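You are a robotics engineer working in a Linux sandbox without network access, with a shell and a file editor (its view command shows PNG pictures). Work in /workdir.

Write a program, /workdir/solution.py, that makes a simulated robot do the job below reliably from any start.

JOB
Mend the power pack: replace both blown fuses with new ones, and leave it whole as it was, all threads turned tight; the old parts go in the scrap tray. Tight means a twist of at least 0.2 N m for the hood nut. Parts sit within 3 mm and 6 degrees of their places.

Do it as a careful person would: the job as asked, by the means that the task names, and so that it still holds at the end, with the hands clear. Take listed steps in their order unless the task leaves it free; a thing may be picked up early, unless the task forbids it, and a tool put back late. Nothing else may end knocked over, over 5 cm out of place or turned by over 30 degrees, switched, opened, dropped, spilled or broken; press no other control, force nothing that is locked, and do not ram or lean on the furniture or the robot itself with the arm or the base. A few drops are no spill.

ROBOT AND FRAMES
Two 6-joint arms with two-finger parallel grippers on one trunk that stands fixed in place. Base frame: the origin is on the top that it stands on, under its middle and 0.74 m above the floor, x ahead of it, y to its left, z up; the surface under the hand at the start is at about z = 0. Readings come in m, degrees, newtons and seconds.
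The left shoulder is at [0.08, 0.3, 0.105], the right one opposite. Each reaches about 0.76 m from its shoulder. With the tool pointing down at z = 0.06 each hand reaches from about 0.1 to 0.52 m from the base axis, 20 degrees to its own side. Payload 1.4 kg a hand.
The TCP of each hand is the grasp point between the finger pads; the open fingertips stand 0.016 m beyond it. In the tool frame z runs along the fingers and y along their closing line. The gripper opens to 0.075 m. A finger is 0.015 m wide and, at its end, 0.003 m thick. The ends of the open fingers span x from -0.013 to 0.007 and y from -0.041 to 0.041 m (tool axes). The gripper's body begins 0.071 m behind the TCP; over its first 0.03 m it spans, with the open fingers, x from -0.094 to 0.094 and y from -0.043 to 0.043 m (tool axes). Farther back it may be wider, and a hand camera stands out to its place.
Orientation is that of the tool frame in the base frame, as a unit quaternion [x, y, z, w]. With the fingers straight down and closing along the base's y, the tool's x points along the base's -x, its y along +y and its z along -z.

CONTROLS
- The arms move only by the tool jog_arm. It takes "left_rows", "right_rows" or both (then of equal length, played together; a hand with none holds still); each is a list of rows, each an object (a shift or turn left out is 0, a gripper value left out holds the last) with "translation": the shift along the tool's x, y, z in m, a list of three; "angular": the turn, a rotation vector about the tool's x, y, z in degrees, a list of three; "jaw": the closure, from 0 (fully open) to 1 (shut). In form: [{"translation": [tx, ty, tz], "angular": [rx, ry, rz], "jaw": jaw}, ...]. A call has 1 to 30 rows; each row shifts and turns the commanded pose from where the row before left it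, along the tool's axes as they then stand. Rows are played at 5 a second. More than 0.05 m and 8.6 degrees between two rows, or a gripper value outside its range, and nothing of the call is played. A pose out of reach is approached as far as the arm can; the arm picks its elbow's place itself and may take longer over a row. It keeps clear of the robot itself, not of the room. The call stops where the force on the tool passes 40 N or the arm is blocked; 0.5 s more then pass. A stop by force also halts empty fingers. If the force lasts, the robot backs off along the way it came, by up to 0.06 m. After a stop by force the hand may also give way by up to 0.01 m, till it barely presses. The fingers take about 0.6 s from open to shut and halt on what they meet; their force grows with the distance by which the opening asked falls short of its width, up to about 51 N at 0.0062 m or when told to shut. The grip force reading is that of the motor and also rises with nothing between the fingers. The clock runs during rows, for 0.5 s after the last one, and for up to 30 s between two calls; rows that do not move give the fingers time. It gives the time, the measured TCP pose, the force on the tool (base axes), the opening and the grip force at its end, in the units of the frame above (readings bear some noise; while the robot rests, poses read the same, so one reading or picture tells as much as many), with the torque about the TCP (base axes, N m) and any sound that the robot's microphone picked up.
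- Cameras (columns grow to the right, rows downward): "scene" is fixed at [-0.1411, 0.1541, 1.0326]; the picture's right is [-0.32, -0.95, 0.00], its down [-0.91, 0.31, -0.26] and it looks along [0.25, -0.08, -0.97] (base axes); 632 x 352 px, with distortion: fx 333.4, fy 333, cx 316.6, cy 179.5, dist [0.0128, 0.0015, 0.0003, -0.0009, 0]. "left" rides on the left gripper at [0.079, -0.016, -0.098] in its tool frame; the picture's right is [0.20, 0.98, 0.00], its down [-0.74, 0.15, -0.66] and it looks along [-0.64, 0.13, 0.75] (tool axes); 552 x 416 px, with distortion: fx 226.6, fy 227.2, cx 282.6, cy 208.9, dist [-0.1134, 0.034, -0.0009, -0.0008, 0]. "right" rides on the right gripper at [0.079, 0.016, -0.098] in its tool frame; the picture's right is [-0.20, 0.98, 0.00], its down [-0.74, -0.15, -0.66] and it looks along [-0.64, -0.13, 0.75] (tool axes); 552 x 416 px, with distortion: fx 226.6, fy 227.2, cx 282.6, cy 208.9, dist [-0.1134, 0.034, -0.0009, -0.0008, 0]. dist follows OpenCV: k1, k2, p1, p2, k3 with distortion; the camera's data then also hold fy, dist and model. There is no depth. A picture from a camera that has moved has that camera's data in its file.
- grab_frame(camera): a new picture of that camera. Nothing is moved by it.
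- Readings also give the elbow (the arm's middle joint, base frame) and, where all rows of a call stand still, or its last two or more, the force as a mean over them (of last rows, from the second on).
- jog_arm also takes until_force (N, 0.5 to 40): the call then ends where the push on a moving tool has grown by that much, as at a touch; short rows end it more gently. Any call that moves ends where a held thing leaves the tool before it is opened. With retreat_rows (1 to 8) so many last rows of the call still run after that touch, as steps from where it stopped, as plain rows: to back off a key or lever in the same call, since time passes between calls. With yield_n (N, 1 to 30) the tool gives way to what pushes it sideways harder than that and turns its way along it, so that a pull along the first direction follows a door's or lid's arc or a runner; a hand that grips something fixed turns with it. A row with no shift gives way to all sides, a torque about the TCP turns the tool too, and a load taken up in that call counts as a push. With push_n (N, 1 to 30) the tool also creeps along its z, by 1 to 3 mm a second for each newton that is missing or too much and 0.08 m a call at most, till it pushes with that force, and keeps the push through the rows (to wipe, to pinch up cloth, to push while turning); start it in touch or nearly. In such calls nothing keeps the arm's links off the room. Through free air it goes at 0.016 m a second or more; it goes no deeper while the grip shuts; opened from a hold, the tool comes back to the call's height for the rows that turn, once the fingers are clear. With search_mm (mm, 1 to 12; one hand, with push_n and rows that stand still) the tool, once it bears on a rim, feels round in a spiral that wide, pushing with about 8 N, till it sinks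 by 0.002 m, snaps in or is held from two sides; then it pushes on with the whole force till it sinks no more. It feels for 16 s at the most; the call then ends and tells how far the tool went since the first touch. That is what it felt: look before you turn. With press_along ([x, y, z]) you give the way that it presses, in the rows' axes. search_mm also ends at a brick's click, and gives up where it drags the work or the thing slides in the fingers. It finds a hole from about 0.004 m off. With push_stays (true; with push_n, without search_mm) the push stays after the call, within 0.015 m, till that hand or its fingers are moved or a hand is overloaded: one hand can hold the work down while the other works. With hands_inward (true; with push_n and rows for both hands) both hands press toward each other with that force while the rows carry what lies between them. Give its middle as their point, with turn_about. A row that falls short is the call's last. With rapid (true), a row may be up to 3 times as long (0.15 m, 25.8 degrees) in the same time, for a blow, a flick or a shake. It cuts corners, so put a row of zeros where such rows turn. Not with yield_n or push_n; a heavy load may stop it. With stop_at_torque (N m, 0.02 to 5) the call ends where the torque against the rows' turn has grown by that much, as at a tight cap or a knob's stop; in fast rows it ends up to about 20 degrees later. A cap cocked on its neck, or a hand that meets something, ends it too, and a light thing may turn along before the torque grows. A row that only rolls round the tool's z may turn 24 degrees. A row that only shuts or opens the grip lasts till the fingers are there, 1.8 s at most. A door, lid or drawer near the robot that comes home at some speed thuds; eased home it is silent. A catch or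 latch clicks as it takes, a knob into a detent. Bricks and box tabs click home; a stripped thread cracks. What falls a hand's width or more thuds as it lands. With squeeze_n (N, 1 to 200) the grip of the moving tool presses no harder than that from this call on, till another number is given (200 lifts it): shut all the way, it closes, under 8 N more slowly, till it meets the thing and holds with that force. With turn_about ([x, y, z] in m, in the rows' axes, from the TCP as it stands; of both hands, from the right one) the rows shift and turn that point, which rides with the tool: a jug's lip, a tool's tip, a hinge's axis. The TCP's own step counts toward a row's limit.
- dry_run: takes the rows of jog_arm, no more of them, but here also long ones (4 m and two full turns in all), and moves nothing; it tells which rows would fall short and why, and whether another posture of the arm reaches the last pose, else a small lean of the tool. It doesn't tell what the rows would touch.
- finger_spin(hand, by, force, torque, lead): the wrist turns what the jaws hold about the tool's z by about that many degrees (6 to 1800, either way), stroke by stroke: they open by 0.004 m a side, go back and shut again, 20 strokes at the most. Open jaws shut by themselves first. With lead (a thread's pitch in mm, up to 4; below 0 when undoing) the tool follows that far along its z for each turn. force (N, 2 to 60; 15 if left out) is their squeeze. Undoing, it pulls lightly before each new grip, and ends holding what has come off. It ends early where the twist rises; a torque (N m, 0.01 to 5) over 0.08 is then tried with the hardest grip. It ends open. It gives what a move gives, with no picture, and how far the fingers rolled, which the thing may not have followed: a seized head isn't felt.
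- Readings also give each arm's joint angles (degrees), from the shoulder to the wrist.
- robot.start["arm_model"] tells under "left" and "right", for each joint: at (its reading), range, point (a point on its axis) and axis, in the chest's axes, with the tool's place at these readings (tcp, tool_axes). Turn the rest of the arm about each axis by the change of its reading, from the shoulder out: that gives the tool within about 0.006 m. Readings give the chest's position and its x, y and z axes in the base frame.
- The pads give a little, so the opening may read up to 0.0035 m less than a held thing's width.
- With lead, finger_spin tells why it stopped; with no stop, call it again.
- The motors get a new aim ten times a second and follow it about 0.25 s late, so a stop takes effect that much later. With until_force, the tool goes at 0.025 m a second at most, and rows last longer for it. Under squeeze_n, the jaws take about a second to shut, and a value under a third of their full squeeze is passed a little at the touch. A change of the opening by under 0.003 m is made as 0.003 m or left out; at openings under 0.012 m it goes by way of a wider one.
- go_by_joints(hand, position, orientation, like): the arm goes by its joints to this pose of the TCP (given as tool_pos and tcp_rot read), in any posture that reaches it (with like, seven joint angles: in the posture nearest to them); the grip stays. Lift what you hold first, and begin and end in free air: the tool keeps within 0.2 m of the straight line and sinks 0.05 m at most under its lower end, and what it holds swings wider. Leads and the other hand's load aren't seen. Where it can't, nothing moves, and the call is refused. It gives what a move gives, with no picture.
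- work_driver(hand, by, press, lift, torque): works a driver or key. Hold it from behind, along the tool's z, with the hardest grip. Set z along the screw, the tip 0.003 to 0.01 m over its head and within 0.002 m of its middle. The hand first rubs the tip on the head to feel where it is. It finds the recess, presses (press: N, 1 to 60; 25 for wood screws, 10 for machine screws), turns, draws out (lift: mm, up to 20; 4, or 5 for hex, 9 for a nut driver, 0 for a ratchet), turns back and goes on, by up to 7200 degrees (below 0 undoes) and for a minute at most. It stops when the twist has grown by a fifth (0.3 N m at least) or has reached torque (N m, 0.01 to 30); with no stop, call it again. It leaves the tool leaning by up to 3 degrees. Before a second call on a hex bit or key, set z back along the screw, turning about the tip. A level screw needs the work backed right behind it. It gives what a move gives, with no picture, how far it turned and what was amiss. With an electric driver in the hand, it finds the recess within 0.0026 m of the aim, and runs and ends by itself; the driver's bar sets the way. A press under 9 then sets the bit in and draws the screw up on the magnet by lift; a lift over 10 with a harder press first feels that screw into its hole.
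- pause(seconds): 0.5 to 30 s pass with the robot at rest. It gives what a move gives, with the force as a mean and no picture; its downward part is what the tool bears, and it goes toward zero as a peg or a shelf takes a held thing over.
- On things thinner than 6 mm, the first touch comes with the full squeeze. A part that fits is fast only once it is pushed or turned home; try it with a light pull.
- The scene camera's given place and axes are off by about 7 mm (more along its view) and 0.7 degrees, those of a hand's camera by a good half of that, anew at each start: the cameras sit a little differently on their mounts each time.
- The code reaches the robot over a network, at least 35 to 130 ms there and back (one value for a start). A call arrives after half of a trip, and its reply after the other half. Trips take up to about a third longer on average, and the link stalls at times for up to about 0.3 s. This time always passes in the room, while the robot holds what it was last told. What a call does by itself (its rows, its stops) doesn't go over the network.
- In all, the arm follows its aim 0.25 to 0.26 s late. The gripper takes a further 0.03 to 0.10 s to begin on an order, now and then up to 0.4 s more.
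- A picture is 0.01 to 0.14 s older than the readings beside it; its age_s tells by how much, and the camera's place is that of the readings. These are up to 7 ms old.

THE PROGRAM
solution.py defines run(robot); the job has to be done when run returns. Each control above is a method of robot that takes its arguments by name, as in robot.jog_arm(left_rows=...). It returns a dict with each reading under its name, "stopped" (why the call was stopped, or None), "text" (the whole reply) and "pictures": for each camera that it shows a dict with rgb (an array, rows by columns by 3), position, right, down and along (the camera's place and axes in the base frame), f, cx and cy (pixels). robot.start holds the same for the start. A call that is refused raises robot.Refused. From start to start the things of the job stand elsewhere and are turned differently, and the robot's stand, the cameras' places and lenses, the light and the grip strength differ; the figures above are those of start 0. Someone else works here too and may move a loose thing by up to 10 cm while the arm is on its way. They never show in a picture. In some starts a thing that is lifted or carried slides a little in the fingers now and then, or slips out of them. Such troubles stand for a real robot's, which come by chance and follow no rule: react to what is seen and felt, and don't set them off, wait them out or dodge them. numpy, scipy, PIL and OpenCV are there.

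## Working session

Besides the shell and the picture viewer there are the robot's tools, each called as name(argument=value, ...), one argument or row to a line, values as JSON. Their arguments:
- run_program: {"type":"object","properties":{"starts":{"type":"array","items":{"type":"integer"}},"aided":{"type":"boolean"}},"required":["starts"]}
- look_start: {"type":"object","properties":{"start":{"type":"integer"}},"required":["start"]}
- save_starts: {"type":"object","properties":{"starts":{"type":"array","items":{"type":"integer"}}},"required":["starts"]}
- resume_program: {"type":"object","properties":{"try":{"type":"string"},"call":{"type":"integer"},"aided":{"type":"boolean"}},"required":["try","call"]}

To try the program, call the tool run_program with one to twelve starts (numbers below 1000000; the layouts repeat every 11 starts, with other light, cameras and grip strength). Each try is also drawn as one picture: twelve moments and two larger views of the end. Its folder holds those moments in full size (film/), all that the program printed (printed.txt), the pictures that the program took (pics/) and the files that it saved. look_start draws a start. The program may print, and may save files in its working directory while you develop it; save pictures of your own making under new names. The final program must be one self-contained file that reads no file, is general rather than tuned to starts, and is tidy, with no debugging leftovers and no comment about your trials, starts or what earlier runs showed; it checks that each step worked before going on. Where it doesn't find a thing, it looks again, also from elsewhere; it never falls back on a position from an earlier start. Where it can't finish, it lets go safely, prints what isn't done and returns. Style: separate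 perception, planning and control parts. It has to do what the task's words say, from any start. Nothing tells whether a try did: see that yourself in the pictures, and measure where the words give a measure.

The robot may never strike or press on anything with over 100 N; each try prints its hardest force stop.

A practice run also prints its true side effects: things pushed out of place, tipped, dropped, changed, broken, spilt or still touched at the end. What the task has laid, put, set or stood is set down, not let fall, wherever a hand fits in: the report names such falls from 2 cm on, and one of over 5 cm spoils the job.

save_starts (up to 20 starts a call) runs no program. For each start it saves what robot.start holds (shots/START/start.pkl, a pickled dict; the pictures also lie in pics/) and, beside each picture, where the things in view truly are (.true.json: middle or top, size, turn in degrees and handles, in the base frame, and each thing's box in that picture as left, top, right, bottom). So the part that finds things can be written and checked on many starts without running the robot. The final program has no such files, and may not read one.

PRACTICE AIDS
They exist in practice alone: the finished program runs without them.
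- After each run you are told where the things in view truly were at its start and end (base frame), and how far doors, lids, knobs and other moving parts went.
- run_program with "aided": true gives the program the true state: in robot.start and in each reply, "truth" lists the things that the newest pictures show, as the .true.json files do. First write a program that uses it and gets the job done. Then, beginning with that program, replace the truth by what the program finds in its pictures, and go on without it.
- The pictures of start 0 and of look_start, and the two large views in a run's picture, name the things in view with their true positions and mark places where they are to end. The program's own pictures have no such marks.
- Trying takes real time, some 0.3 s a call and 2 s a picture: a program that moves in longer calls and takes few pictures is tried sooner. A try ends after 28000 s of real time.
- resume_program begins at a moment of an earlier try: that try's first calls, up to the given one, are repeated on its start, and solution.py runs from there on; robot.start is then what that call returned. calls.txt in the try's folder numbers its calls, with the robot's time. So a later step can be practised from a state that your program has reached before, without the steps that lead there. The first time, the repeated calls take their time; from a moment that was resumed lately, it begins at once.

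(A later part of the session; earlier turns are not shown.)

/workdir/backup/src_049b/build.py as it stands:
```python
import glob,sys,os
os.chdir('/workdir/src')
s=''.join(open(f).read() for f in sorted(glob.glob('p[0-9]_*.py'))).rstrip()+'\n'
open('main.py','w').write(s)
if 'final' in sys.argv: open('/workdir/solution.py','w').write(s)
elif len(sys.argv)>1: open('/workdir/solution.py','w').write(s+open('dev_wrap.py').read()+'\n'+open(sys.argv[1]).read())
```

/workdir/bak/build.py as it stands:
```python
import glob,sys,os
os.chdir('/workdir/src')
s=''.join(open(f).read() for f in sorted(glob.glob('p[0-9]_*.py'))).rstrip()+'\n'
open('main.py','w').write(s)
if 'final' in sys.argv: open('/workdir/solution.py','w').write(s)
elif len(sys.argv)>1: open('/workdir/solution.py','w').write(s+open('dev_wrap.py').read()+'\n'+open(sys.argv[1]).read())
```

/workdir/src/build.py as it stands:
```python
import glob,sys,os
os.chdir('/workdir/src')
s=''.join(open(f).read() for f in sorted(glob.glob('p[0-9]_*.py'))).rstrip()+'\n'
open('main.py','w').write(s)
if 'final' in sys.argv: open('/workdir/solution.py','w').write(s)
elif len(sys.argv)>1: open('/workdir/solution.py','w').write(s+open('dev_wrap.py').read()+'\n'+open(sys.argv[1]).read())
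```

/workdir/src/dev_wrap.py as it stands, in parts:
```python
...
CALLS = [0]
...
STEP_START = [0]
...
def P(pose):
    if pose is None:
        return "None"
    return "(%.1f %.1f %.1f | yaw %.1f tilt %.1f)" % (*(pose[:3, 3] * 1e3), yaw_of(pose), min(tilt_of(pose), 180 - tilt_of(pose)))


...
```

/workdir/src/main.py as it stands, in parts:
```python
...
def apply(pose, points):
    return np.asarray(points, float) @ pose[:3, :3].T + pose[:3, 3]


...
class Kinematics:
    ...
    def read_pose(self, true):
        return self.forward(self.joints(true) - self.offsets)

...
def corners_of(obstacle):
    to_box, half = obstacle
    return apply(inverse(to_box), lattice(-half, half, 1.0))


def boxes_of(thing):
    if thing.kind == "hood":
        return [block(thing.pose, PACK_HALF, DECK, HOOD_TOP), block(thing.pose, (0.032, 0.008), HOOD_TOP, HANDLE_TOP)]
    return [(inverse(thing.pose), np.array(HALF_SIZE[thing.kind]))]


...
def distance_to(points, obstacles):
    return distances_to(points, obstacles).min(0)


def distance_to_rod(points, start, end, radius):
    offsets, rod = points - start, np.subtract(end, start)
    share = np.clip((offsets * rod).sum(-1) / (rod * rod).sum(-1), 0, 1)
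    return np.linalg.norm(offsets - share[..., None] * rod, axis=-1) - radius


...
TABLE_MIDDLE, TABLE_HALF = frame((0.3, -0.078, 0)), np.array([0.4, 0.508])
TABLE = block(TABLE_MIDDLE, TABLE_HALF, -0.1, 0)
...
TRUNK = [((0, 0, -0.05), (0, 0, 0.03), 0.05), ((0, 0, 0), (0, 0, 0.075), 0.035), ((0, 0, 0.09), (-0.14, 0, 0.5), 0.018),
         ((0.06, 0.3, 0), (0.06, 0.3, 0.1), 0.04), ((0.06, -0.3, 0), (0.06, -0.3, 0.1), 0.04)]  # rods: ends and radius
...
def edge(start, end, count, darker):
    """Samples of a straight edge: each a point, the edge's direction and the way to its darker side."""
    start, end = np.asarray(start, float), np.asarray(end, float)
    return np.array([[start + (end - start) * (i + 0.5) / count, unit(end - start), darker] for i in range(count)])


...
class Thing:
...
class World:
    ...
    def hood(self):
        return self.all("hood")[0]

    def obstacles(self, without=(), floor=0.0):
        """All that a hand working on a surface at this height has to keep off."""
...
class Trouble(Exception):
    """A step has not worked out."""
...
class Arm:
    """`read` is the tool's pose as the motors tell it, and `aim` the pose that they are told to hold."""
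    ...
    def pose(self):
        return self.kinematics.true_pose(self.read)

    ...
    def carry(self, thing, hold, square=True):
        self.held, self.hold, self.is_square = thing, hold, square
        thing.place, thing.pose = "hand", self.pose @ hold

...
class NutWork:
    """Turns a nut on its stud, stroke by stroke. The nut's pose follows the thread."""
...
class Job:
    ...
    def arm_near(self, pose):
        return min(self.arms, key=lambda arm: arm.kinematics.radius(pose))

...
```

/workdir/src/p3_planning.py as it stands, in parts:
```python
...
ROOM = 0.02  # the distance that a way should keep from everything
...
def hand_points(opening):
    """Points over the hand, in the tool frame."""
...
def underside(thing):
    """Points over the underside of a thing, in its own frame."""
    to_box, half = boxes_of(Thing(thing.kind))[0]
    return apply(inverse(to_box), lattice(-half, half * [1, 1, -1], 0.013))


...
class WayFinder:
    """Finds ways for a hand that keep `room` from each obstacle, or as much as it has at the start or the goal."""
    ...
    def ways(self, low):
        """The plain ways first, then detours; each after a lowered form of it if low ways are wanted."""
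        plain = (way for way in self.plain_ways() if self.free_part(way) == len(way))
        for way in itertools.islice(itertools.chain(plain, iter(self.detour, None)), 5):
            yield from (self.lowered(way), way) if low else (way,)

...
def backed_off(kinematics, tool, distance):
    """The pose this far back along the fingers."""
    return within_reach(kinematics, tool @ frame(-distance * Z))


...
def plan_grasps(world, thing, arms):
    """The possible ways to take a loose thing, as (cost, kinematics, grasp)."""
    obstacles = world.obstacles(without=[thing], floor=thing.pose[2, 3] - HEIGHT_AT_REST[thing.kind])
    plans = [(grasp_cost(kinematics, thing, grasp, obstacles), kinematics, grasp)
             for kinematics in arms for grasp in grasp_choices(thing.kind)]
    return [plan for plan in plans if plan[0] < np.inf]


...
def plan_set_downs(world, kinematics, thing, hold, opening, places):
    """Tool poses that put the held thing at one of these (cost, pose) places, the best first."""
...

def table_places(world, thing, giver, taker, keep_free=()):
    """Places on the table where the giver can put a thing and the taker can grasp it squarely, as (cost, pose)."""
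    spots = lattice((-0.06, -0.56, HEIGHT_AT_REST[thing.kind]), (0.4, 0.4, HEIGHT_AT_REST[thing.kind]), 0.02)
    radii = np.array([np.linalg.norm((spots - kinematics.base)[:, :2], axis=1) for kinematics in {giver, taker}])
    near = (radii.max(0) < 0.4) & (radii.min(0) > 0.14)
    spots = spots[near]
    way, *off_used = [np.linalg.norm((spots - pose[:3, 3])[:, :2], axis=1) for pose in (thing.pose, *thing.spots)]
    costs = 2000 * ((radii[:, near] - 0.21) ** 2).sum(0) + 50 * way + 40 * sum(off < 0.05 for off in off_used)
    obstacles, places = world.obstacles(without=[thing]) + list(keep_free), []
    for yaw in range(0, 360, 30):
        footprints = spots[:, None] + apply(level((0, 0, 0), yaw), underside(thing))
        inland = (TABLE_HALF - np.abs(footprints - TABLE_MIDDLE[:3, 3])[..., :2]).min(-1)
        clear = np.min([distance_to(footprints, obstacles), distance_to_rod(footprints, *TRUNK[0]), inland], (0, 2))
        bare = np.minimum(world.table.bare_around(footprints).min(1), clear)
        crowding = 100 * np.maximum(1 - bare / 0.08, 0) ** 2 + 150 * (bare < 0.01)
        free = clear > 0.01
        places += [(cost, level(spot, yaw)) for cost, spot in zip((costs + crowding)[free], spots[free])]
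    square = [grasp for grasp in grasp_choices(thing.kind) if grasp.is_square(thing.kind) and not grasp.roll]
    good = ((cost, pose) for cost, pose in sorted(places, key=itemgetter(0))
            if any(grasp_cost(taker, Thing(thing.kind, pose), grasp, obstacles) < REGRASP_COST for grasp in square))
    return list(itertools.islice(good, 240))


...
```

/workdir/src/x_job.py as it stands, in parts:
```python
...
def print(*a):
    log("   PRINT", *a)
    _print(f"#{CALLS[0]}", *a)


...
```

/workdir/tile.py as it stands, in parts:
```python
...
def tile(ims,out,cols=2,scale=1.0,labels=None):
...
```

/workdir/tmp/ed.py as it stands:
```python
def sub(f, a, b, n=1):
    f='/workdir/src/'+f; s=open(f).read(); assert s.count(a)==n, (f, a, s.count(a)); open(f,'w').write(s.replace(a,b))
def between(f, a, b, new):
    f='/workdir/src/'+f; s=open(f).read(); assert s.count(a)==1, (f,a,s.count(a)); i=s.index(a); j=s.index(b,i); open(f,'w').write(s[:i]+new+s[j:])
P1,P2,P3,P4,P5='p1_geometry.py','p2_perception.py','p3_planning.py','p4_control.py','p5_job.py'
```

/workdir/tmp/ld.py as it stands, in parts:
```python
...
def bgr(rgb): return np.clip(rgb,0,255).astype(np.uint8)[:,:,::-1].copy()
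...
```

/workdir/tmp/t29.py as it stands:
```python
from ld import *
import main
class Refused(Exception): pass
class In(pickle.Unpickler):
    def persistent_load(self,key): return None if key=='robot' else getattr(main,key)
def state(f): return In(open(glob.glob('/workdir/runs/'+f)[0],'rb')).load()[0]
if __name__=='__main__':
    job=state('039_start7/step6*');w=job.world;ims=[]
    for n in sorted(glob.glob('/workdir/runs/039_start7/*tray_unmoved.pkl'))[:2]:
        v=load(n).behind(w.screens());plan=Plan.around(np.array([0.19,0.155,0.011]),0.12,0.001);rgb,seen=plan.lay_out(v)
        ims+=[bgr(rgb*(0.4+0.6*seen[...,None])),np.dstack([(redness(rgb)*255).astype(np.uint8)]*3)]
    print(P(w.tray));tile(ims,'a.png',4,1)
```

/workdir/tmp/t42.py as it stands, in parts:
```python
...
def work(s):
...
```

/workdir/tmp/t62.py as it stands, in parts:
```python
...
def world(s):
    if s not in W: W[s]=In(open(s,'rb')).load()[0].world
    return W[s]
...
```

View /workdir/tmp/a.png

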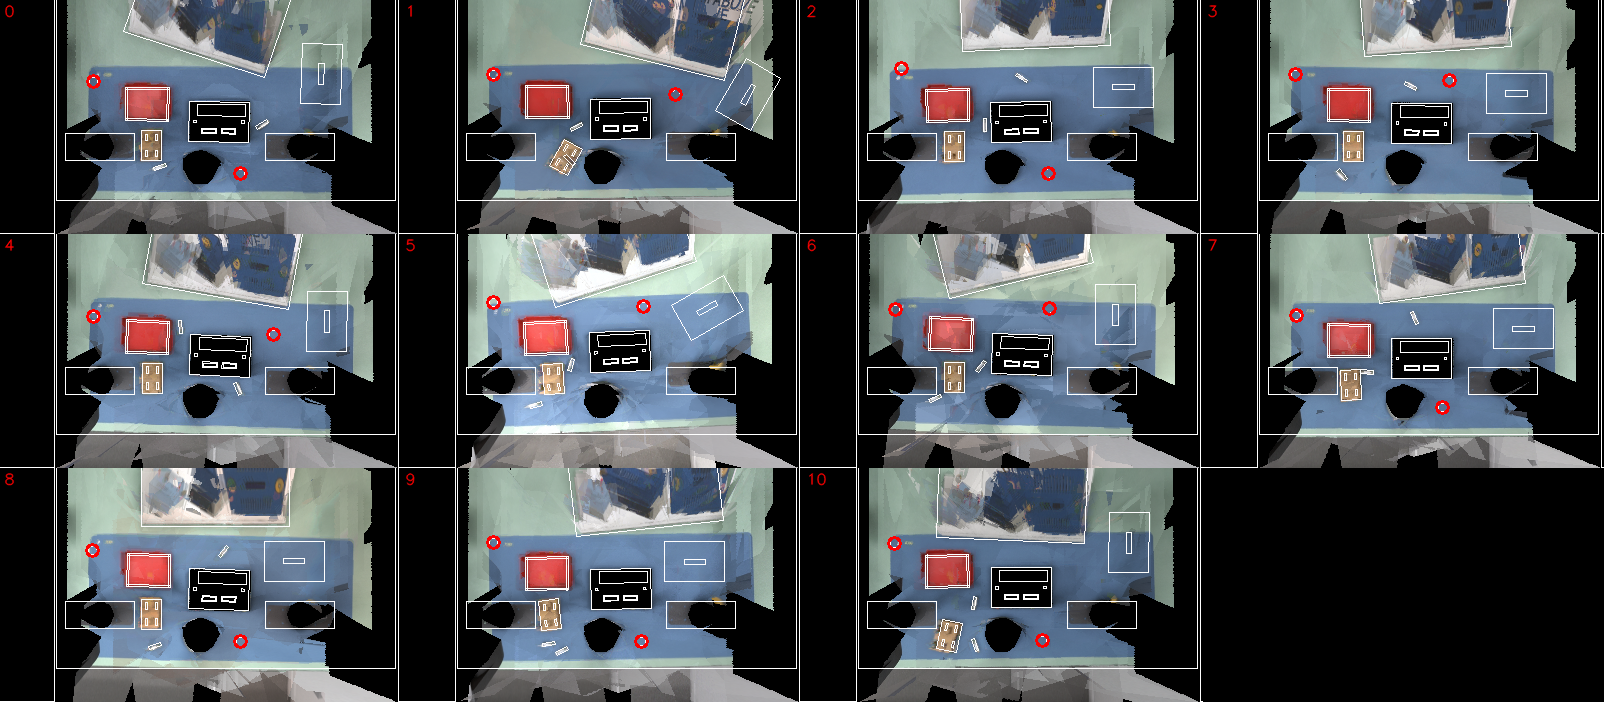

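```bash
cd /workdir/src; PYTHONPATH=/workdir/tmp python3 - <<'E'
from ed import *
between(P3,'''    way, *off_used =''','''    obstacles, places = world.obstacles(without=[thing]) + list''','''    way, *off_used = [np.linalg.norm((spots - pose[:3, 3])[:, :2], axis=1) for pose in (thing.pose, *thing.spots)]
    costs = 2000 * ((radii[:, near] - 0.21) ** 2).sum(0) + 50 * way + 40 * sum(off < 0.05 for off in off_used)
    if thing.kind != "hood":  # it could roll off the table if it fell
        costs += 150 * way + 100 * np.maximum(1 - inland(spots) / 0.2, 0)
''')
sub(P3,'''        inland = (TABLE_HALF - np.abs(footprints - TABLE_MIDDLE[:3, 3])[..., :2]).min(-1)
        clear = np.min([distance_to(footprints, obstacles), distance_to_rod(footprints, *TRUNK[0]), inland], (0, 2))
''','''        off_trunk = distance_to_rod(footprints, *TRUNK[0])
        clear = np.min([distance_to(footprints, obstacles), off_trunk, inland(footprints)], (0, 2))
''')
sub(P3,'''def table_places(''','''def inland(points):
    """How far points are from the table's edge."""
    return (TABLE_HALF - np.abs(points - TABLE_MIDDLE[:3, 3])[..., :2]).min(-1)


def table_places(''')
E
python3 build.py; cd ../tmp; cat > t114.py <<'E'
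from t29 import *
from multiprocessing import Pool
def px(p): return (int((0.6-p[1])/0.003),int((0.5-p[0])/0.003))
def one(s):
    job=state('049_start%d/step3_*'%s);w=job.world;out=[]
    lifter=job.arm_near(w.pack).kinematics
    im=bgr(w.table.rgb.transpose(1,0,2)[::-1,::-1])
    for nut in job.nuts:
        t=time.process_time()
        arm=job.arm_near(nut.pose);work=NutWork(arm,nut,nut.pose[:3,3]+0.006*Z)
        start=work.tool(work.high,0.028);arm.read=arm.kinematics.read_pose(start);arm.carry(nut,work.hold)
        keep=[part for _,pose in table_places(w,job.hood,lifter,lifter)[:1] for part in boxes_of(Thing('hood',pose))]
        tool=plan_set_downs(w,arm.kinematics,nut,arm.hold,0.038,table_places(w,nut,arm.kinematics,arm.kinematics,keep))[0]
        goal=backed_off(arm.kinematics,tool,0.05)
        points=np.vstack([hand_points(0.04),apply(arm.hold,underside(arm.held))]);obst=[TABLE]+w.obstacles(without=[arm.held])
        for room in (ROOM,ROOM/2,ROOM/5):
            way=next(WayFinder(arm.kinematics,arm.pose,goal,points,obst,room).ways(True),None)
            if way: break
        cv2.polylines(im,[np.array([px((p@arm.hold)[:3,3]) for p in [start]+way])],False,(0,255,255),1)
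        nut.pose,nut.place,arm.held=tool@arm.hold,'table',None
        c=min(plan_grasps(w,nut,[arm.kinematics]),key=lambda p:p[0])
        out.append('%s room %.0f n%d top %.0f grasp %.0f %.1fs'%(P(nut.pose)[:-10],room*1e3,len(way),max(p[2,3] for p in way)*1e3,c[0],time.process_time()-t))
    job.hood.pose=table_places(w,job.hood,lifter,lifter)[0][1]
    for o in [TABLE]+w.obstacles():
        c=corners_of(o);cv2.polylines(im,[cv2.convexHull(np.array([px(p) for p in c]))],True,(255,255,255),1)
    for n in job.nuts: cv2.circle(im,px(n.pose[:3,3]),6,(0,0,255),2)
    print(s%11,*out)
    return im
with Pool(2) as p: ims=p.map(one,range(55,66))
tile(ims,'a.png',4,1,[str(i) for i in range(11)])
E
python3 t114.py
```

```text
2 (260.0 40.0 7.0 | yaw 120.0 room 20 n18 top 151 grasp 4 6.0s (260.0 -140.0 7.0 | yaw 180.0 room 20 n27 top 150 grasp 0 11.2s
3 (340.0 220.0 7.0 | yaw 180.0 room 20 n14 top 141 grasp 1 7.4s (260.0 -140.0 7.0 | yaw 180.0 room 20 n27 top 150 grasp 0 9.7s
6 (260.0 20.0 7.0 | yaw 120.0 room 20 n19 top 152 grasp 6 6.7s (280.0 -140.0 7.0 | yaw -150.0 room 20 n22 top 144 grasp 0 5.9s
7 (320.0 180.0 7.0 | yaw 180.0 room 20 n14 top 150 grasp 2 6.2s (260.0 -160.0 7.0 | yaw -90.0 room 20 n15 top 152 grasp 1 11.8s
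8 (260.0 20.0 7.0 | yaw 90.0 room 20 n22 top 152 grasp 6 9.5s (260.0 -140.0 7.0 | yaw -90.0 room 20 n15 top 152 grasp 0 9.2s
9 (320.0 180.0 7.0 | yaw 180.0 room 20 n12 top 140 grasp 1 8.3s (260.0 -120.0 7.0 | yaw -90.0 room 20 n16 top 153 grasp 1 10.6s
```

View /workdir/tmp/a.png

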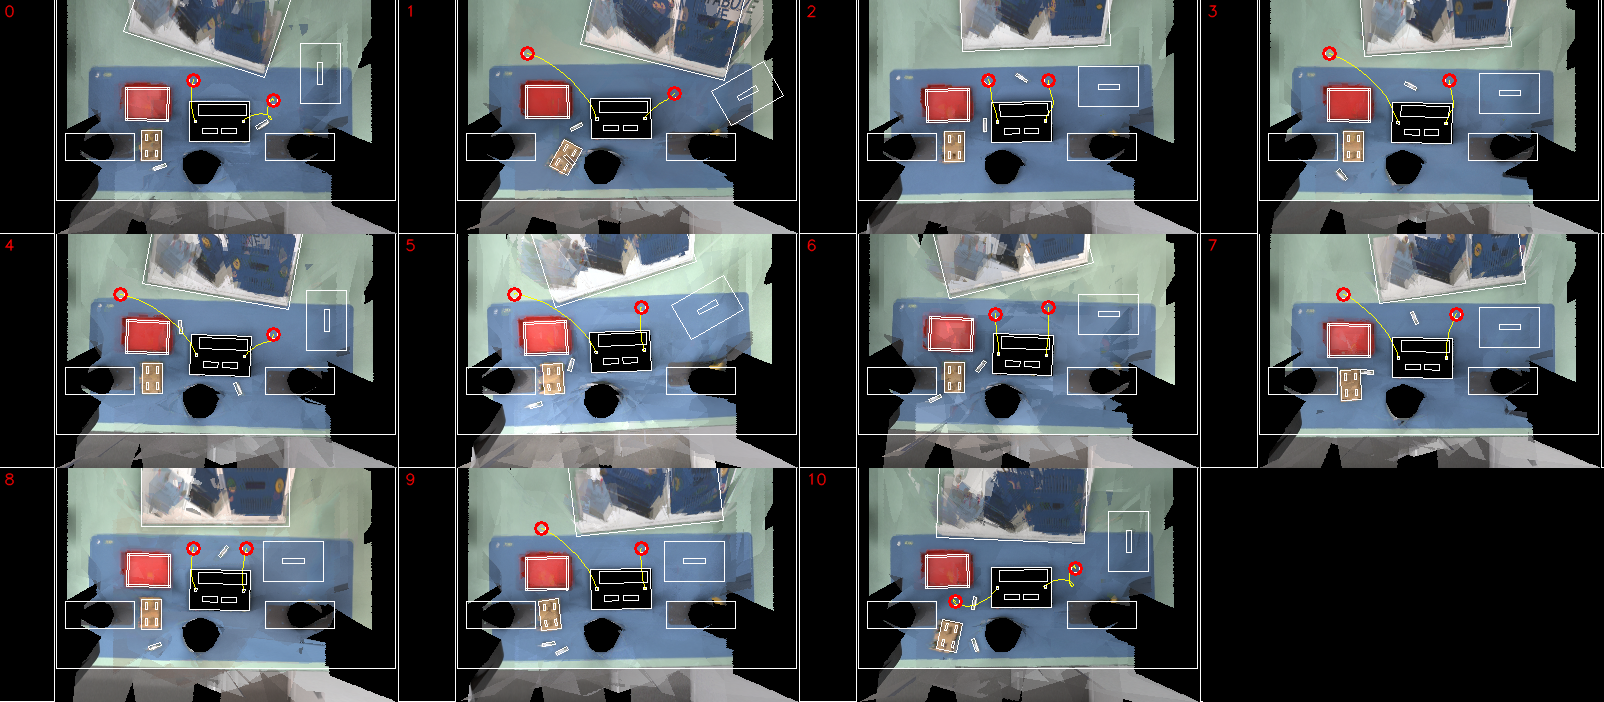

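```bash
cd /workdir/src; python3 build.py x_flip.py
```

```text
(no output)
```

resume_program(
  try="049_start55",
  call=124,
  aided=true,
)

```text
start 55: the program ran to its end; ended at 456 s after 190 calls; force stops 0; side effects: pp nut0 is still touched; picture: runs/052_start55/film.png
truly, at the start (base frame, m): power pack hood middle [0.135, -0.06, 0.082], turned -90.0 degrees; new fuse middle [0.0, 0.119, 0.005], turned -70.0 degrees; new fuse middle [0.125, -0.19, 0.005], turned 124.0 degrees; hood nut middle [0.135, 0.012, 0.097], turned -90.0 degrees; hood nut middle [0.135, -0.132, 0.097], turned -90.0 degrees; scrap tray top [0.19, 0.155, 0.004], turned -90.0 degrees; scrap tray middle [0.19, 0.155, 0.011], turned -90.0 degrees; power pack leaflet middle [0.43, -0.016, 0.133], turned -107.0 degrees; nail brush middle [0.46, 0.62, 0.137], turned -10.0 degrees; power pack chassis middle [0.135, -0.06, 0.051], turned -90.0 degrees; safety goggles middle [0.3, 0.66, 0.157], turned -75.0 degrees; fuse rest middle [0.065, 0.145, 0.011], turned -90.0 degrees; cross screwdriver middle [0.62, 0.64, 0.135], turned -70.0 degrees
truly, at the end (base frame, m): power pack hood middle [0.135, -0.06, 0.082], turned -90.0 degrees; new fuse middle [0.0, 0.119, 0.005], turned -70.0 degrees; new fuse middle [0.125, -0.19, 0.005], turned 124.0 degrees; hood nut middle [0.316, 0.35, 0.045], turned -60.0 degrees; hood nut middle [0.135, -0.132, 0.097], turned -90.0 degrees; scrap tray top [0.19, 0.155, 0.004], turned -90.0 degrees; scrap tray middle [0.19, 0.155, 0.011], turned -90.0 degrees; nail brush middle [0.46, 0.62, 0.137], turned -10.0 degrees; safety goggles middle [0.3, 0.66, 0.157], turned -75.0 degrees; fuse rest middle [0.065, 0.145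, 0.011], turned -90.0 degrees; power pack chassis middle [0.135, -0.06, 0.051], turned -90.0 degrees; power pack leaflet middle [0.43, -0.016, 0.133], turned -107.0 degrees; cross screwdriver middle [0.62, 0.64, 0.135], turned -70.0 degrees
begin nut table (254.1 319.2 7.0 | yaw -179.9 tilt 0.0) [([0.26, 0.317, 0.007], 8.0, 0), ([0.135, -0.132, 0.097], -90.0, 0)]
turned once nut on edge table (318.2 228.0 13.0 | yaw -155.5 tilt 0.0) [([0.322, 0.23, 0.013], -63.0, 90), ([0.135, -0.132, 0.097], -90.0, 0)]
turned twice overturned nut table (315.9 190.7 7.0 | yaw -59.8 tilt 0.0) [([0.319, 0.187, 0.007], 134.0, 180), ([0.135, -0.132, 0.097], -90.0, 0)]
righting nut on edge table (314.4 237.3 13.0 | yaw 29.0 tilt 0.0) [([0.319, 0.239, 0.013], -62.0, 90), ([0.135, -0.132, 0.097], -90.0, 0)]
righting nut table (330.9 299.5 7.0 | yaw 0.1 tilt 0.0) [([0.338, 0.296, 0.007], -60.0, 0), ([0.135, -0.132, 0.097], -90.0, 0)]
fetched nut hand (312.9 353.3 41.9 | yaw 159.9 tilt 0.4) [([0.316, 0.35, 0.045], -60.0, 0), ([0.135, -0.132, 0.097], -90.0, 0)]
```

```bash
cd /workdir; grep -v "settle<\|detour room" runs/052_start55/log.txt | cut -c1-170 | sed -n 55,230p
```

```text
#176 l stop_pressing<touch<touch_down 1 (314.1 228.9 14.0 y23 t29.6) lag 0.0 -0.1 -0.5 / -0.0 Fz 0.1 Tz 0.02 w42.0 g0  
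   touch -> -0.4 0.01s
#177 l grip<take_hold<pick_up 1 (314.1 228.9 13.9 y23 t29.6) lag 0.0 -0.1 -0.4 / -0.1 Fz -0.5 Tz 0.0 w24.8 g28  
   look 178_l_take_hold
   best_fit nut on edge moved [-0.5  0.   0. ] 0.69
   slide_of_held -> 0.5 0.22s
#179 l press<press<move 5 (332.4 236.1 46.1 y22 t26.4) lag -0.2 0.5 2.5 / -0.1 Fz -1.1 Tz 0.07 w24.8 g27  
#181 l go<try_to_go<set_down 15 (299.9 216.2 50.5 y-59 t44.4) lag -0.1 -1.3 0.7 / -0.4 Fz -0.6 Tz 0.06 w24.8 g28  
#182 l press<press<move 3 (317.9 184.6 29.2 y-60 t45.0) lag -0.4 -0.3 -1.4 / -0.0 Fz 0.6 Tz 0.0 w24.8 g28  
#183 l press<press<touch 3 (317.3 185.2 19.9 y-60 t44.8) lag 0.3 -0.9 -1.2 / -0.0 Fz 0.1 Tz -0.01 w24.8 g27  
#184 l press<press<touch 2 (318.1 184.8 16.0 y-60 t44.9) lag -0.5 -0.6 -2.2 / -0.0 Fz 0.5 Tz -0.02 w24.8 g28  
#185 l press<press<touch 2 (317.0 184.4 11.1 y-60 t44.9) lag 0.6 -0.1 -2.3 / -0.0 Fz 0.8 Tz -0.05 w24.8 g28  
#186 l press<press<touch 2 (320.9 182.9 10.6 y-61 t45.7) lag -3.2 1.3 -6.9 / -0.0 Fz 3.0 Tz -0.03 w24.8 g28  
#187 l stop_pressing<touch<set_down 1 (320.7 182.8 11.4 y-61 t45.7) lag 0.2 0.1 -0.7 / -0.1 Fz -2.9 Tz -0.02 w24.8 g27  
   touch -> -4.4 0.02s
#188 l press<press<set_down 1 (319.5 183.5 12.3 y-61 t45.5) lag 1.2 -0.7 1.1 / -0.1 Fz -0.6 Tz 0.05 w24.8 g28  
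#189 l release<set_down<park 1 (320.6 182.7 13.5 y-61 t45.9) lag 0.2 0.1 -0.1 / -0.1 Fz -0.7 Tz 0.04 w36.8 g0  
#190 l press<press<move 6 (302.2 213.3 48.4 y-62 t46.1) lag -0.3 0.0 -0.1 / -0.1 Fz 1.1 Tz -0.01 w36.8 g0  
   look 191_l_set_down
   sees nut False table (322.0 179.3 7.0 | yaw -59.8 tilt 0.0)
#193 l go<try_to_go<search 8 (294.1 131.7 161.7 y-36 t4.4) lag 0.5 -2.1 -1.6 / 0.1 Fz -1.2 Tz -0.07 w36.8 g0  
   look 194_l_search
   sees overturned nut True table (315.9 190.7 7.0 | yaw -59.8 tilt 0.0)
   look 195_l_say
#197 l go<try_to_go<approach 10 (312.4 165.4 62.3 y-99 t29.8) lag -0.8 0.2 -2.3 / -0.2 Fz -0.5 Tz 0.0 w41.8 g0  
   approach -> ('left', Grasp(width=0.026, gap=0.008, yaw=320, lean=-30, roll=0.0, offset=0.0)) 0.34s
   look 198_l_close_in
   sees overturned nut True table (317.6 190.0 7.0 | yaw -59.8 tilt 0.0)
#199 l press<press<move 4 (314.9 175.6 40.8 y-100 t29.8) lag 0.6 1.7 -2.5 / -0.0 Fz 0.8 Tz 0.05 w41.8 g0  
   look 201_l_close_in
   sees overturned nut True table (317.5 190.2 7.0 | yaw -59.8 tilt 0.0)
#202 l press<press<move 2 (315.7 183.1 25.6 y-100 t29.9) lag 0.8 1.8 -0.2 / -0.0 Fz 0.1 Tz -0.02 w41.8 g0  
   look 205_l_close_in
   sees overturned nut True table (316.9 188.8 7.0 | yaw -59.8 tilt 0.0)
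#206 l press<press<touch 2 (317.0 187.4 19.8 y-100 t30.1) lag -0.1 1.0 -0.1 / 0.0 Fz 0.6 Tz 0.04 w41.8 g0  
#207 l press<press<touch 2 (316.8 187.5 16.0 y-100 t29.9) lag 0.1 0.9 -1.3 / 0.1 Fz 2.8 Tz 0.04 w41.8 g0  
#208 l press<press<touch 2 (316.7 187.3 15.8 y-100 t29.9) lag 0.2 1.0 -6.1 / 0.1 Fz 3.9 Tz 0.07 w41.6 g0  
#209 l stop_pressing<touch<touch_down 1 (316.7 186.9 16.6 y-99 t30.0) lag 0.0 0.4 -0.8 / -0.2 Fz -0.8 Tz 0.0 w41.6 g0  
   touch -> -0.1 0.01s
#211 l grip<take_hold<pick_up 1 (315.7 189.0 16.2 y-100 t30.3) lag 1.1 -0.5 -0.3 / 0.1 Fz 0.9 Tz 0.0 w25.0 g28  
   look 212_l_take_hold
   best_fit overturned nut moved [ 0.7  0.  -1. ] 0.92
   slide_of_held -> 1.3 0.19s
#213 l press<press<move 5 (311.6 170.5 46.6 y-100 t30.5) lag 0.7 -1.3 4.1 / -0.0 Fz -1.3 Tz -0.06 w25.0 g28  
#215 l go<try_to_go<set_down 19 (279.4 216.5 52.5 y29 t44.8) lag 1.6 1.0 -0.8 / 0.5 Fz -0.5 Tz -0.04 w25.0 g28  
#216 l press<press<move 3 (310.2 234.8 30.0 y30 t45.2) lag 1.4 0.3 -1.7 / -0.2 Fz 1.4 Tz 0.03 w25.0 g28  
#217 l press<press<touch 3 (310.3 235.8 20.4 y30 t45.3) lag 1.3 -0.7 -1.0 / -0.2 Fz 1.4 Tz 0.02 w25.0 g28  
#218 l press<press<touch 2 (311.6 235.4 16.4 y30 t45.3) lag -0.0 -0.3 -2.1 / -0.1 Fz 0.5 Tz 0.04 w25.0 g27  
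#219 l press<press<touch 2 (314.5 234.7 14.5 y31 t45.7) lag -2.9 0.3 -5.3 / -0.2 Fz 1.0 Tz 0.02 w25.0 g28  
#220 l stop_pressing<touch<set_down 1 (314.1 235.5 14.8 y31 t45.6) lag 0.4 -0.8 -0.3 / 0.1 Fz -2.1 Tz 0.03 w25.0 g28  
   touch -> -1.5 0.01s
#221 l press<press<set_down 1 (312.8 236.9 16.2 y30 t45.5) lag 1.4 -1.4 0.6 / 0.0 Fz -2.2 Tz 0.04 w25.0 g28  
#222 l release<set_down<park 1 (313.0 236.8 16.9 y30 t45.6) lag 1.2 -1.3 -0.1 / 0.1 Fz -1.6 Tz 0.0 w37.0 g0  
#223 l press<press<move 6 (281.1 219.9 51.4 y30 t45.5) lag 0.9 -0.9 0.5 / -0.2 Fz -0.9 Tz -0.01 w37.0 g0  
   look 224_l_set_down
   sees nut on edge True table (314.4 237.3 13.0 | yaw 29.0 tilt 0.0)
   look 225_l_say
#227 l go<try_to_go<approach 14 (334.1 249.4 63.0 y28 t26.6) lag -0.1 -1.1 -2.2 / -0.1 Fz 0.4 Tz -0.03 w42.0 g0  
   approach -> ('left', Grasp(width=0.026, gap=0.008, yaw=0, lean=-30, roll=0.0, offset=0.0)) 0.09s
   look 228_l_close_in
   sees nut on edge True table (312.5 239.9 13.0 | yaw 27.8 tilt 0.0)
#229 l press<press<move 4 (322.2 246.9 42.6 y28 t29.7) lag -0.9 -2.4 -3.5 / -0.4 Fz 1.5 Tz 0.06 w42.0 g0  
   look 231_l_close_in
   sees nut on edge True table (312.8 239.6 13.0 | yaw 26.4 tilt 0.0)
#232 l press<press<move 2 (314.7 242.2 26.4 y27 t30.1) lag 0.2 -1.6 -0.3 / -0.5 Fz 0.9 Tz 0.04 w42.0 g0  
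   look 234_l_close_in
   sees nut on edge False table (312.8 239.6 13.0 | yaw 26.4 tilt 0.0)
#235 l press<press<move 4 (332.0 247.0 58.5 y25 t27.3) lag 0.4 1.8 2.2 / 0.3 Fz -0.2 Tz -0.03 w42.0 g0  
#237 l go<try_to_go<search 6 (248.2 285.7 160.0 y-4 t4.1) lag 1.3 1.1 0.0 / -0.2 Fz 1.4 Tz -0.03 w42.0 g0  
   look 238_l_search
   sees nut on edge True table (312.6 244.2 13.0 | yaw 37.2 tilt 0.0)
#240 l go<try_to_go<approach 7 (328.8 257.9 62.4 y35 t26.8) lag 1.7 -0.1 -1.6 / 0.3 Fz 1.0 Tz -0.03 w42.0 g0  
   approach -> ('left', Grasp(width=0.026, gap=0.008, yaw=0, lean=-30, roll=0.0, offset=0.0)) 0.07s
   look 241_l_close_in
   sees nut on edge True table (312.8 241.5 13.0 | yaw 27.1 tilt 0.0)
#242 l press<press<move 4 (321.8 245.9 40.0 y27 t30.1) lag -0.2 0.1 -0.9 / -0.4 Fz 0.8 Tz -0.02 w42.0 g0  
   look 243_l_close_in
   sees nut on edge True table (312.7 239.9 13.0 | yaw 26.7 tilt 0.0)
#244 l press<press<move 2 (314.5 241.1 27.0 y27 t30.2) lag 0.4 -0.1 -0.9 / 0.0 Fz -0.7 Tz 0.03 w42.0 g0  
   look 245_l_close_in
   sees nut on edge True table (312.7 239.2 13.0 | yaw 26.9 tilt 0.0)
#246 l press<press<touch 2 (310.5 238.2 19.8 y26 t30.1) lag -0.1 -0.2 0.7 / 0.4 Fz 0.5 Tz -0.01 w42.0 g0  
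#247 l press<press<touch 2 (311.0 238.3 16.8 y26 t29.8) lag -0.5 -0.3 -1.3 / 0.5 Fz 1.8 Tz -0.03 w42.0 g0  
#248 l press<press<touch 2 (310.9 238.1 13.8 y26 t29.8) lag -0.4 -0.1 -3.3 / 0.5 Fz 2.5 Tz -0.03 w42.0 g0  
#249 l press<press<touch 2 (310.9 238.3 13.4 y26 t29.8) lag -0.3 -0.3 -7.9 / 0.5 Fz 4.6 Tz -0.05 w42.0 g0  
#250 l stop_pressing<touch<touch_down 1 (311.0 239.0 14.1 y26 t29.7) lag -0.1 -0.7 -0.7 / 0.1 Fz -1.2 Tz 0.05 w42.0 g0  
   touch -> -3.4 0.01s
#251 l press<press<move 2 (309.4 238.3 20.6 y26 t30.1) lag 1.1 0.2 3.5 / 0.6 Fz -1.2 Tz -0.03 w42.0 g0  
#253 l press<press<touch 2 (311.9 238.0 20.1 y27 t29.7) lag -1.2 0.5 -3.1 / 0.2 Fz 1.3 Tz -0.02 w42.0 g0  
#254 l press<press<touch 2 (311.5 238.6 14.7 y27 t30.0) lag -0.9 -0.1 -2.6 / -0.0 Fz 0.3 Tz 0.01 w42.0 g0  
#255 l press<press<touch 2 (311.5 238.0 13.6 y27 t30.0) lag -0.8 0.5 -6.5 / 0.1 Fz 3.5 Tz -0.1 w41.8 g0  
#256 l stop_pressing<touch<touch_down 1 (311.9 237.9 15.4 y27 t30.0) lag -0.4 0.1 -1.8 / -0.0 Fz 0.3 Tz -0.03 w42.0 g0  
   touch -> 1.3 0.01s
#258 l grip<take_hold<pick_up 1 (311.0 237.8 14.8 y27 t30.1) lag -0.6 0.5 -0.9 / -0.1 Fz 0.2 Tz 0.02 w25.2 g28  
   look 259_l_take_hold
   best_fit nut on edge moved [ 1.4 -0.  -4. ] 0.65
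   slide_of_held -> 4.2 0.19s
#260 l press<press<move 5 (329.4 245.2 46.9 y26 t27.1) lag -0.5 1.7 2.4 / 0.0 Fz -1.4 Tz 0.01 w25.2 g28  
#262 l go<try_to_go<set_down 11 (295.1 299.8 52.0 y1 t44.6) lag 0.9 0.2 -0.9 / -0.2 Fz 0.5 Tz 0.02 w25.2 g28  
#263 l press<press<move 3 (328.4 299.6 28.1 y1 t44.6) lag 3.0 0.4 -0.3 / -0.3 Fz -1.1 Tz 0.01 w25.2 g28  
#264 l press<press<touch 3 (331.9 299.3 20.2 y0 t44.8) lag -0.5 0.7 -1.4 / -0.1 Fz 0.1 Tz 0.04 w25.2 g28  
#265 l press<press<touch 2 (332.4 299.8 15.4 y0 t44.8) lag -1.0 0.2 -1.6 / -0.3 Fz -1.0 Tz 0.04 w25.2 g28  
#266 l press<press<touch 2 (333.5 299.5 11.9 y0 t45.2) lag -2.0 0.5 -3.2 / -0.2 Fz 0.7 Tz 0.03 w25.2 g28  
#267 l press<press<touch 2 (338.6 299.1 11.5 y-0 t46.6) lag -7.0 0.9 -7.8 / -0.1 Fz 2.0 Tz -0.02 w25.2 g27  
#268 l stop_pressing<touch<set_down 2 (340.0 298.8 11.8 y-0 t46.6) lag -1.4 0.3 -0.4 / -0.0 Fz -1.1 Tz 0.02 w25.2 g28  
   touch -> -3.9 0.01s
#269 l press<press<set_down 1 (340.1 298.6 12.8 y-0 t46.3) lag -0.1 0.2 1.0 / 0.0 Fz -1.3 Tz 0.03 w25.2 g28  
#270 l release<set_down<park 1 (341.7 298.3 14.5 y-0 t46.8) lag -1.7 0.5 -0.7 / -0.0 Fz -0.3 Tz -0.03 w37.2 g0  
#271 l press<press<move 5 (306.5 297.6 49.1 y-0 t46.9) lag -1.3 0.3 -0.4 / 0.1 Fz -2.2 Tz -0.05 w37.2 g0  
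   look 272_l_set_down
   sees nut False table (348.7 298.6 7.0 | yaw 0.1 tilt 0.0)
#274 l go<try_to_go<search 7 (249.0 286.1 160.9 y-4 t4.4) lag 0.6 0.7 -0.9 / -0.2 Fz -1.7 Tz 0.03 w37.2 g0  
   look 275_l_search
   sees nut True table (330.9 299.5 7.0 | yaw 0.1 tilt 0.0)
   look 276_l_say
#278 l go<try_to_go<approach 5 (331.1 298.5 70.0 y0 t0.6) lag -1.1 1.0 -4.5 / 0.0 Fz 0.8 Tz -0.01 w42.2 g0  
   approach -> ('left', Grasp(width=0.026, gap=0.008, yaw=0, lean=0, roll=0.0, offset=0.0)) 0.28s
   look 279_l_close_in
   sees nut True table (331.0 300.0 7.0 | yaw 0.1 tilt 0.0)
#280 l press<press<move 4 (331.6 299.5 40.2 y0 t0.5) lag -1.6 0.4 0.4 / -0.1 Fz 0.1 Tz 0.01 w42.2 g0  
   look 282_l_close_in
   sees nut True table (312.2 352.0 7.0 | yaw 0.1 tilt 0.0)
#283 l press<press<move 4 (329.8 298.9 76.8 y0 t0.5) lag 0.5 1.0 3.2 / 0.1 Fz -2.2 Tz -0.05 w42.2 g0  
#285 l go<try_to_go<approach 3 (312.3 352.3 65.0 y-20 t0.3) lag -1.0 0.1 0.6 / -0.2 Fz 0.0 Tz 0.08 w42.2 g0  
   approach -> ('left', Grasp(width=0.026, gap=0.008, yaw=340, lean=0, roll=0.0, offset=0.0)) 0.29s
   look 286_l_close_in
   sees nut True table (311.8 355.1 7.0 | yaw 0.1 tilt 0.0)
#287 l press<press<move 4 (312.6 354.4 42.7 y-20 t0.3) lag -1.7 1.1 -2.1 / 0.3 Fz 1.4 Tz -0.03 w42.2 g0  
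   look 290_l_close_in
   sees nut True table (311.2 354.7 7.0 | yaw 0.1 tilt 0.0)
#291 l press<press<move 2 (311.0 354.7 26.7 y-20 t0.1) lag -0.7 0.3 -1.1 / -0.2 Fz 0.6 Tz 0.03 w42.2 g0  
   look 293_l_close_in
   sees nut True table (310.9 353.5 7.0 | yaw 0.1 tilt 0.0)
#294 l press<press<touch 2 (311.1 354.1 19.6 y-20 t0.1) lag -1.1 -0.3 -1.0 / -0.2 Fz 1.6 Tz -0.01 w42.2 g0  
#295 l press<press<touch 2 (312.1 353.8 14.2 y-20 t0.3) lag -2.1 -0.0 -0.7 / -0.2 Fz 1.4 Tz -0.01 w42.2 g0  
#296 l press<press<touch 2 (311.7 354.3 12.1 y-20 t0.1) lag -1.7 -0.5 -3.6 / -0.2 Fz 2.7 Tz 0.04 w42.0 g0  
#297 l press<press<touch 2 (311.7 354.2 11.8 y-20 t0.3) lag -1.6 -0.4 -8.3 / -0.2 Fz 6.5 Tz 0.0 w42.0 g0  
#298 l stop_pressing<touch<touch_down 1 (311.4 354.6 12.5 y-20 t0.3) lag 0.3 -0.4 -0.6 / -0.1 Fz -0.4 Tz 0.05 w42.2 g0  
   touch -> -3.1 0.01s
#299 l press<press<move 2 (311.4 353.3 20.9 y-20 t0.2) lag 0.8 0.1 1.5 / -0.2 Fz -1.3 Tz 0.0 w42.2 g0  
#304 l press<press<touch 3 (314.1 352.8 16.5 y-20 t0.4) lag -1.9 0.6 -1.1 / 0.1 Fz 0.1 Tz -0.06 w42.2 g0  
#305 l press<press<touch 2 (314.5 353.2 12.2 y-20 t0.4) lag -2.3 0.2 -1.8 / -0.0 Fz 2.2 Tz 0.0 w42.0 g0  
#306 l press<press<touch 2 (314.7 352.8 11.8 y-20 t0.4) lag -2.4 0.7 -6.4 / -0.0 Fz 4.4 Tz 0.01 w42.0 g0  
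#307 l stop_pressing<touch<touch_down 1 (314.6 352.9 12.6 y-20 t0.3) lag 0.1 -0.1 -0.8 / -0.0 Fz -1.3 Tz -0.03 w42.2 g0  
   touch -> 0.1 0.01s
#311 l grip<take_hold<pick_up 1 (312.5 353.4 12.4 y-20 t0.3) lag -1.6 -0.2 -0.5 / 0.1 Fz 2.6 Tz 0.02 w24.6 g27  
   look 312_l_take_hold
   best_fit nut moved [-0.7  0.  -0. ] 0.56
   slide_of_held -> 0.7 0.22s
#313 l press<press<move 5 (311.8 353.7 50.4 y-20 t0.4) lag 0.6 -0.5 2.1 / 0.0 Fz -1.8 Tz -0.03 w24.6 g27  
   look 314_l_say
```

```bash
cd /workdir/src; cat > x_drop.py <<'E'
exec(open('/workdir/src/x_job.py').read())
_play2 = Arm.play
RNG = [None]
DROP = {"nut": 0.5, "new fuse": 0.3, "blown fuse": 0.25}
DROPS = [0]


def play(self, aims, opening=None, **options):
    import sys
    if RNG[0] is None:
        RNG[0] = np.random.default_rng(int(np.asarray(self.robot.start["pictures"]["scene"]["rgb"]).sum()))
    thing = self.held
    if thing is not None and sys._getframe(1).f_code.co_name == "go" and DROPS[0] < 4 and not getattr(thing, "dropped", 0):
        if RNG[0].random() < DROP.get(thing.kind, 0):
            DROPS[0] += 1
            thing.dropped = 1
            k = int(RNG[0].integers(0, len(aims)))
            if k:
                _play2(self, aims[:k], opening, **options)
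            where = P(thing.pose)
            thing.place = self.held = None
            _play2(self, aims[k:k + 2], self.opening + 0.008)
            self.robot.pause(seconds=2)
            STEP_START[0] = CALLS[0]
            raise Trouble(f"LET FALL {thing.kind} at {where}")
    return _play2(self, aims, opening, **options)


Arm.play = play
E
python3 build.py x_drop.py; cat ../tmp/t89.py
```

```text
# per step: calls, approaches, parks, searches, small rooms
import sys,re,glob
for run in sys.argv[1:]:
  for f in sorted(glob.glob('/workdir/runs/%s*/log.txt'%run)):
    L=open(f).read().split('\n');out=[];s=None
    for l in L+['===== 99 x 0']:
        if l.startswith('====='):
            if s is not None: out.append('%d:%d%s'%(s,n-n0,ev))
            s=int(l.split()[1]);n=n0=int(l.split()[-1]);ev=''
        m=re.match(r'#(\d+)',l)
        if m: n=int(m.group(1))
        if 'approach ->' in l: ev+='a'
        if 'release<set_down' in l: ev+='p'
        if re.search(r'look \d+_._search',l): ev+='s'
        if re.search(r'detour room 4 \d',l): ev+='4'
        if 'PRINT' in l and 'done' not in l: ev+='!'
        if re.search('sees .* False',l): ev+='f'
        if re.search('find_(board|hood) -> None',l): ev+='n'
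        if 'slide_of_held -> inf' in l: ev+='i'
        if re.search('stopped in',l) and 'torque' not in l: ev+='X'
    print(f.split('start')[-1][:-8],*out[1:])
```

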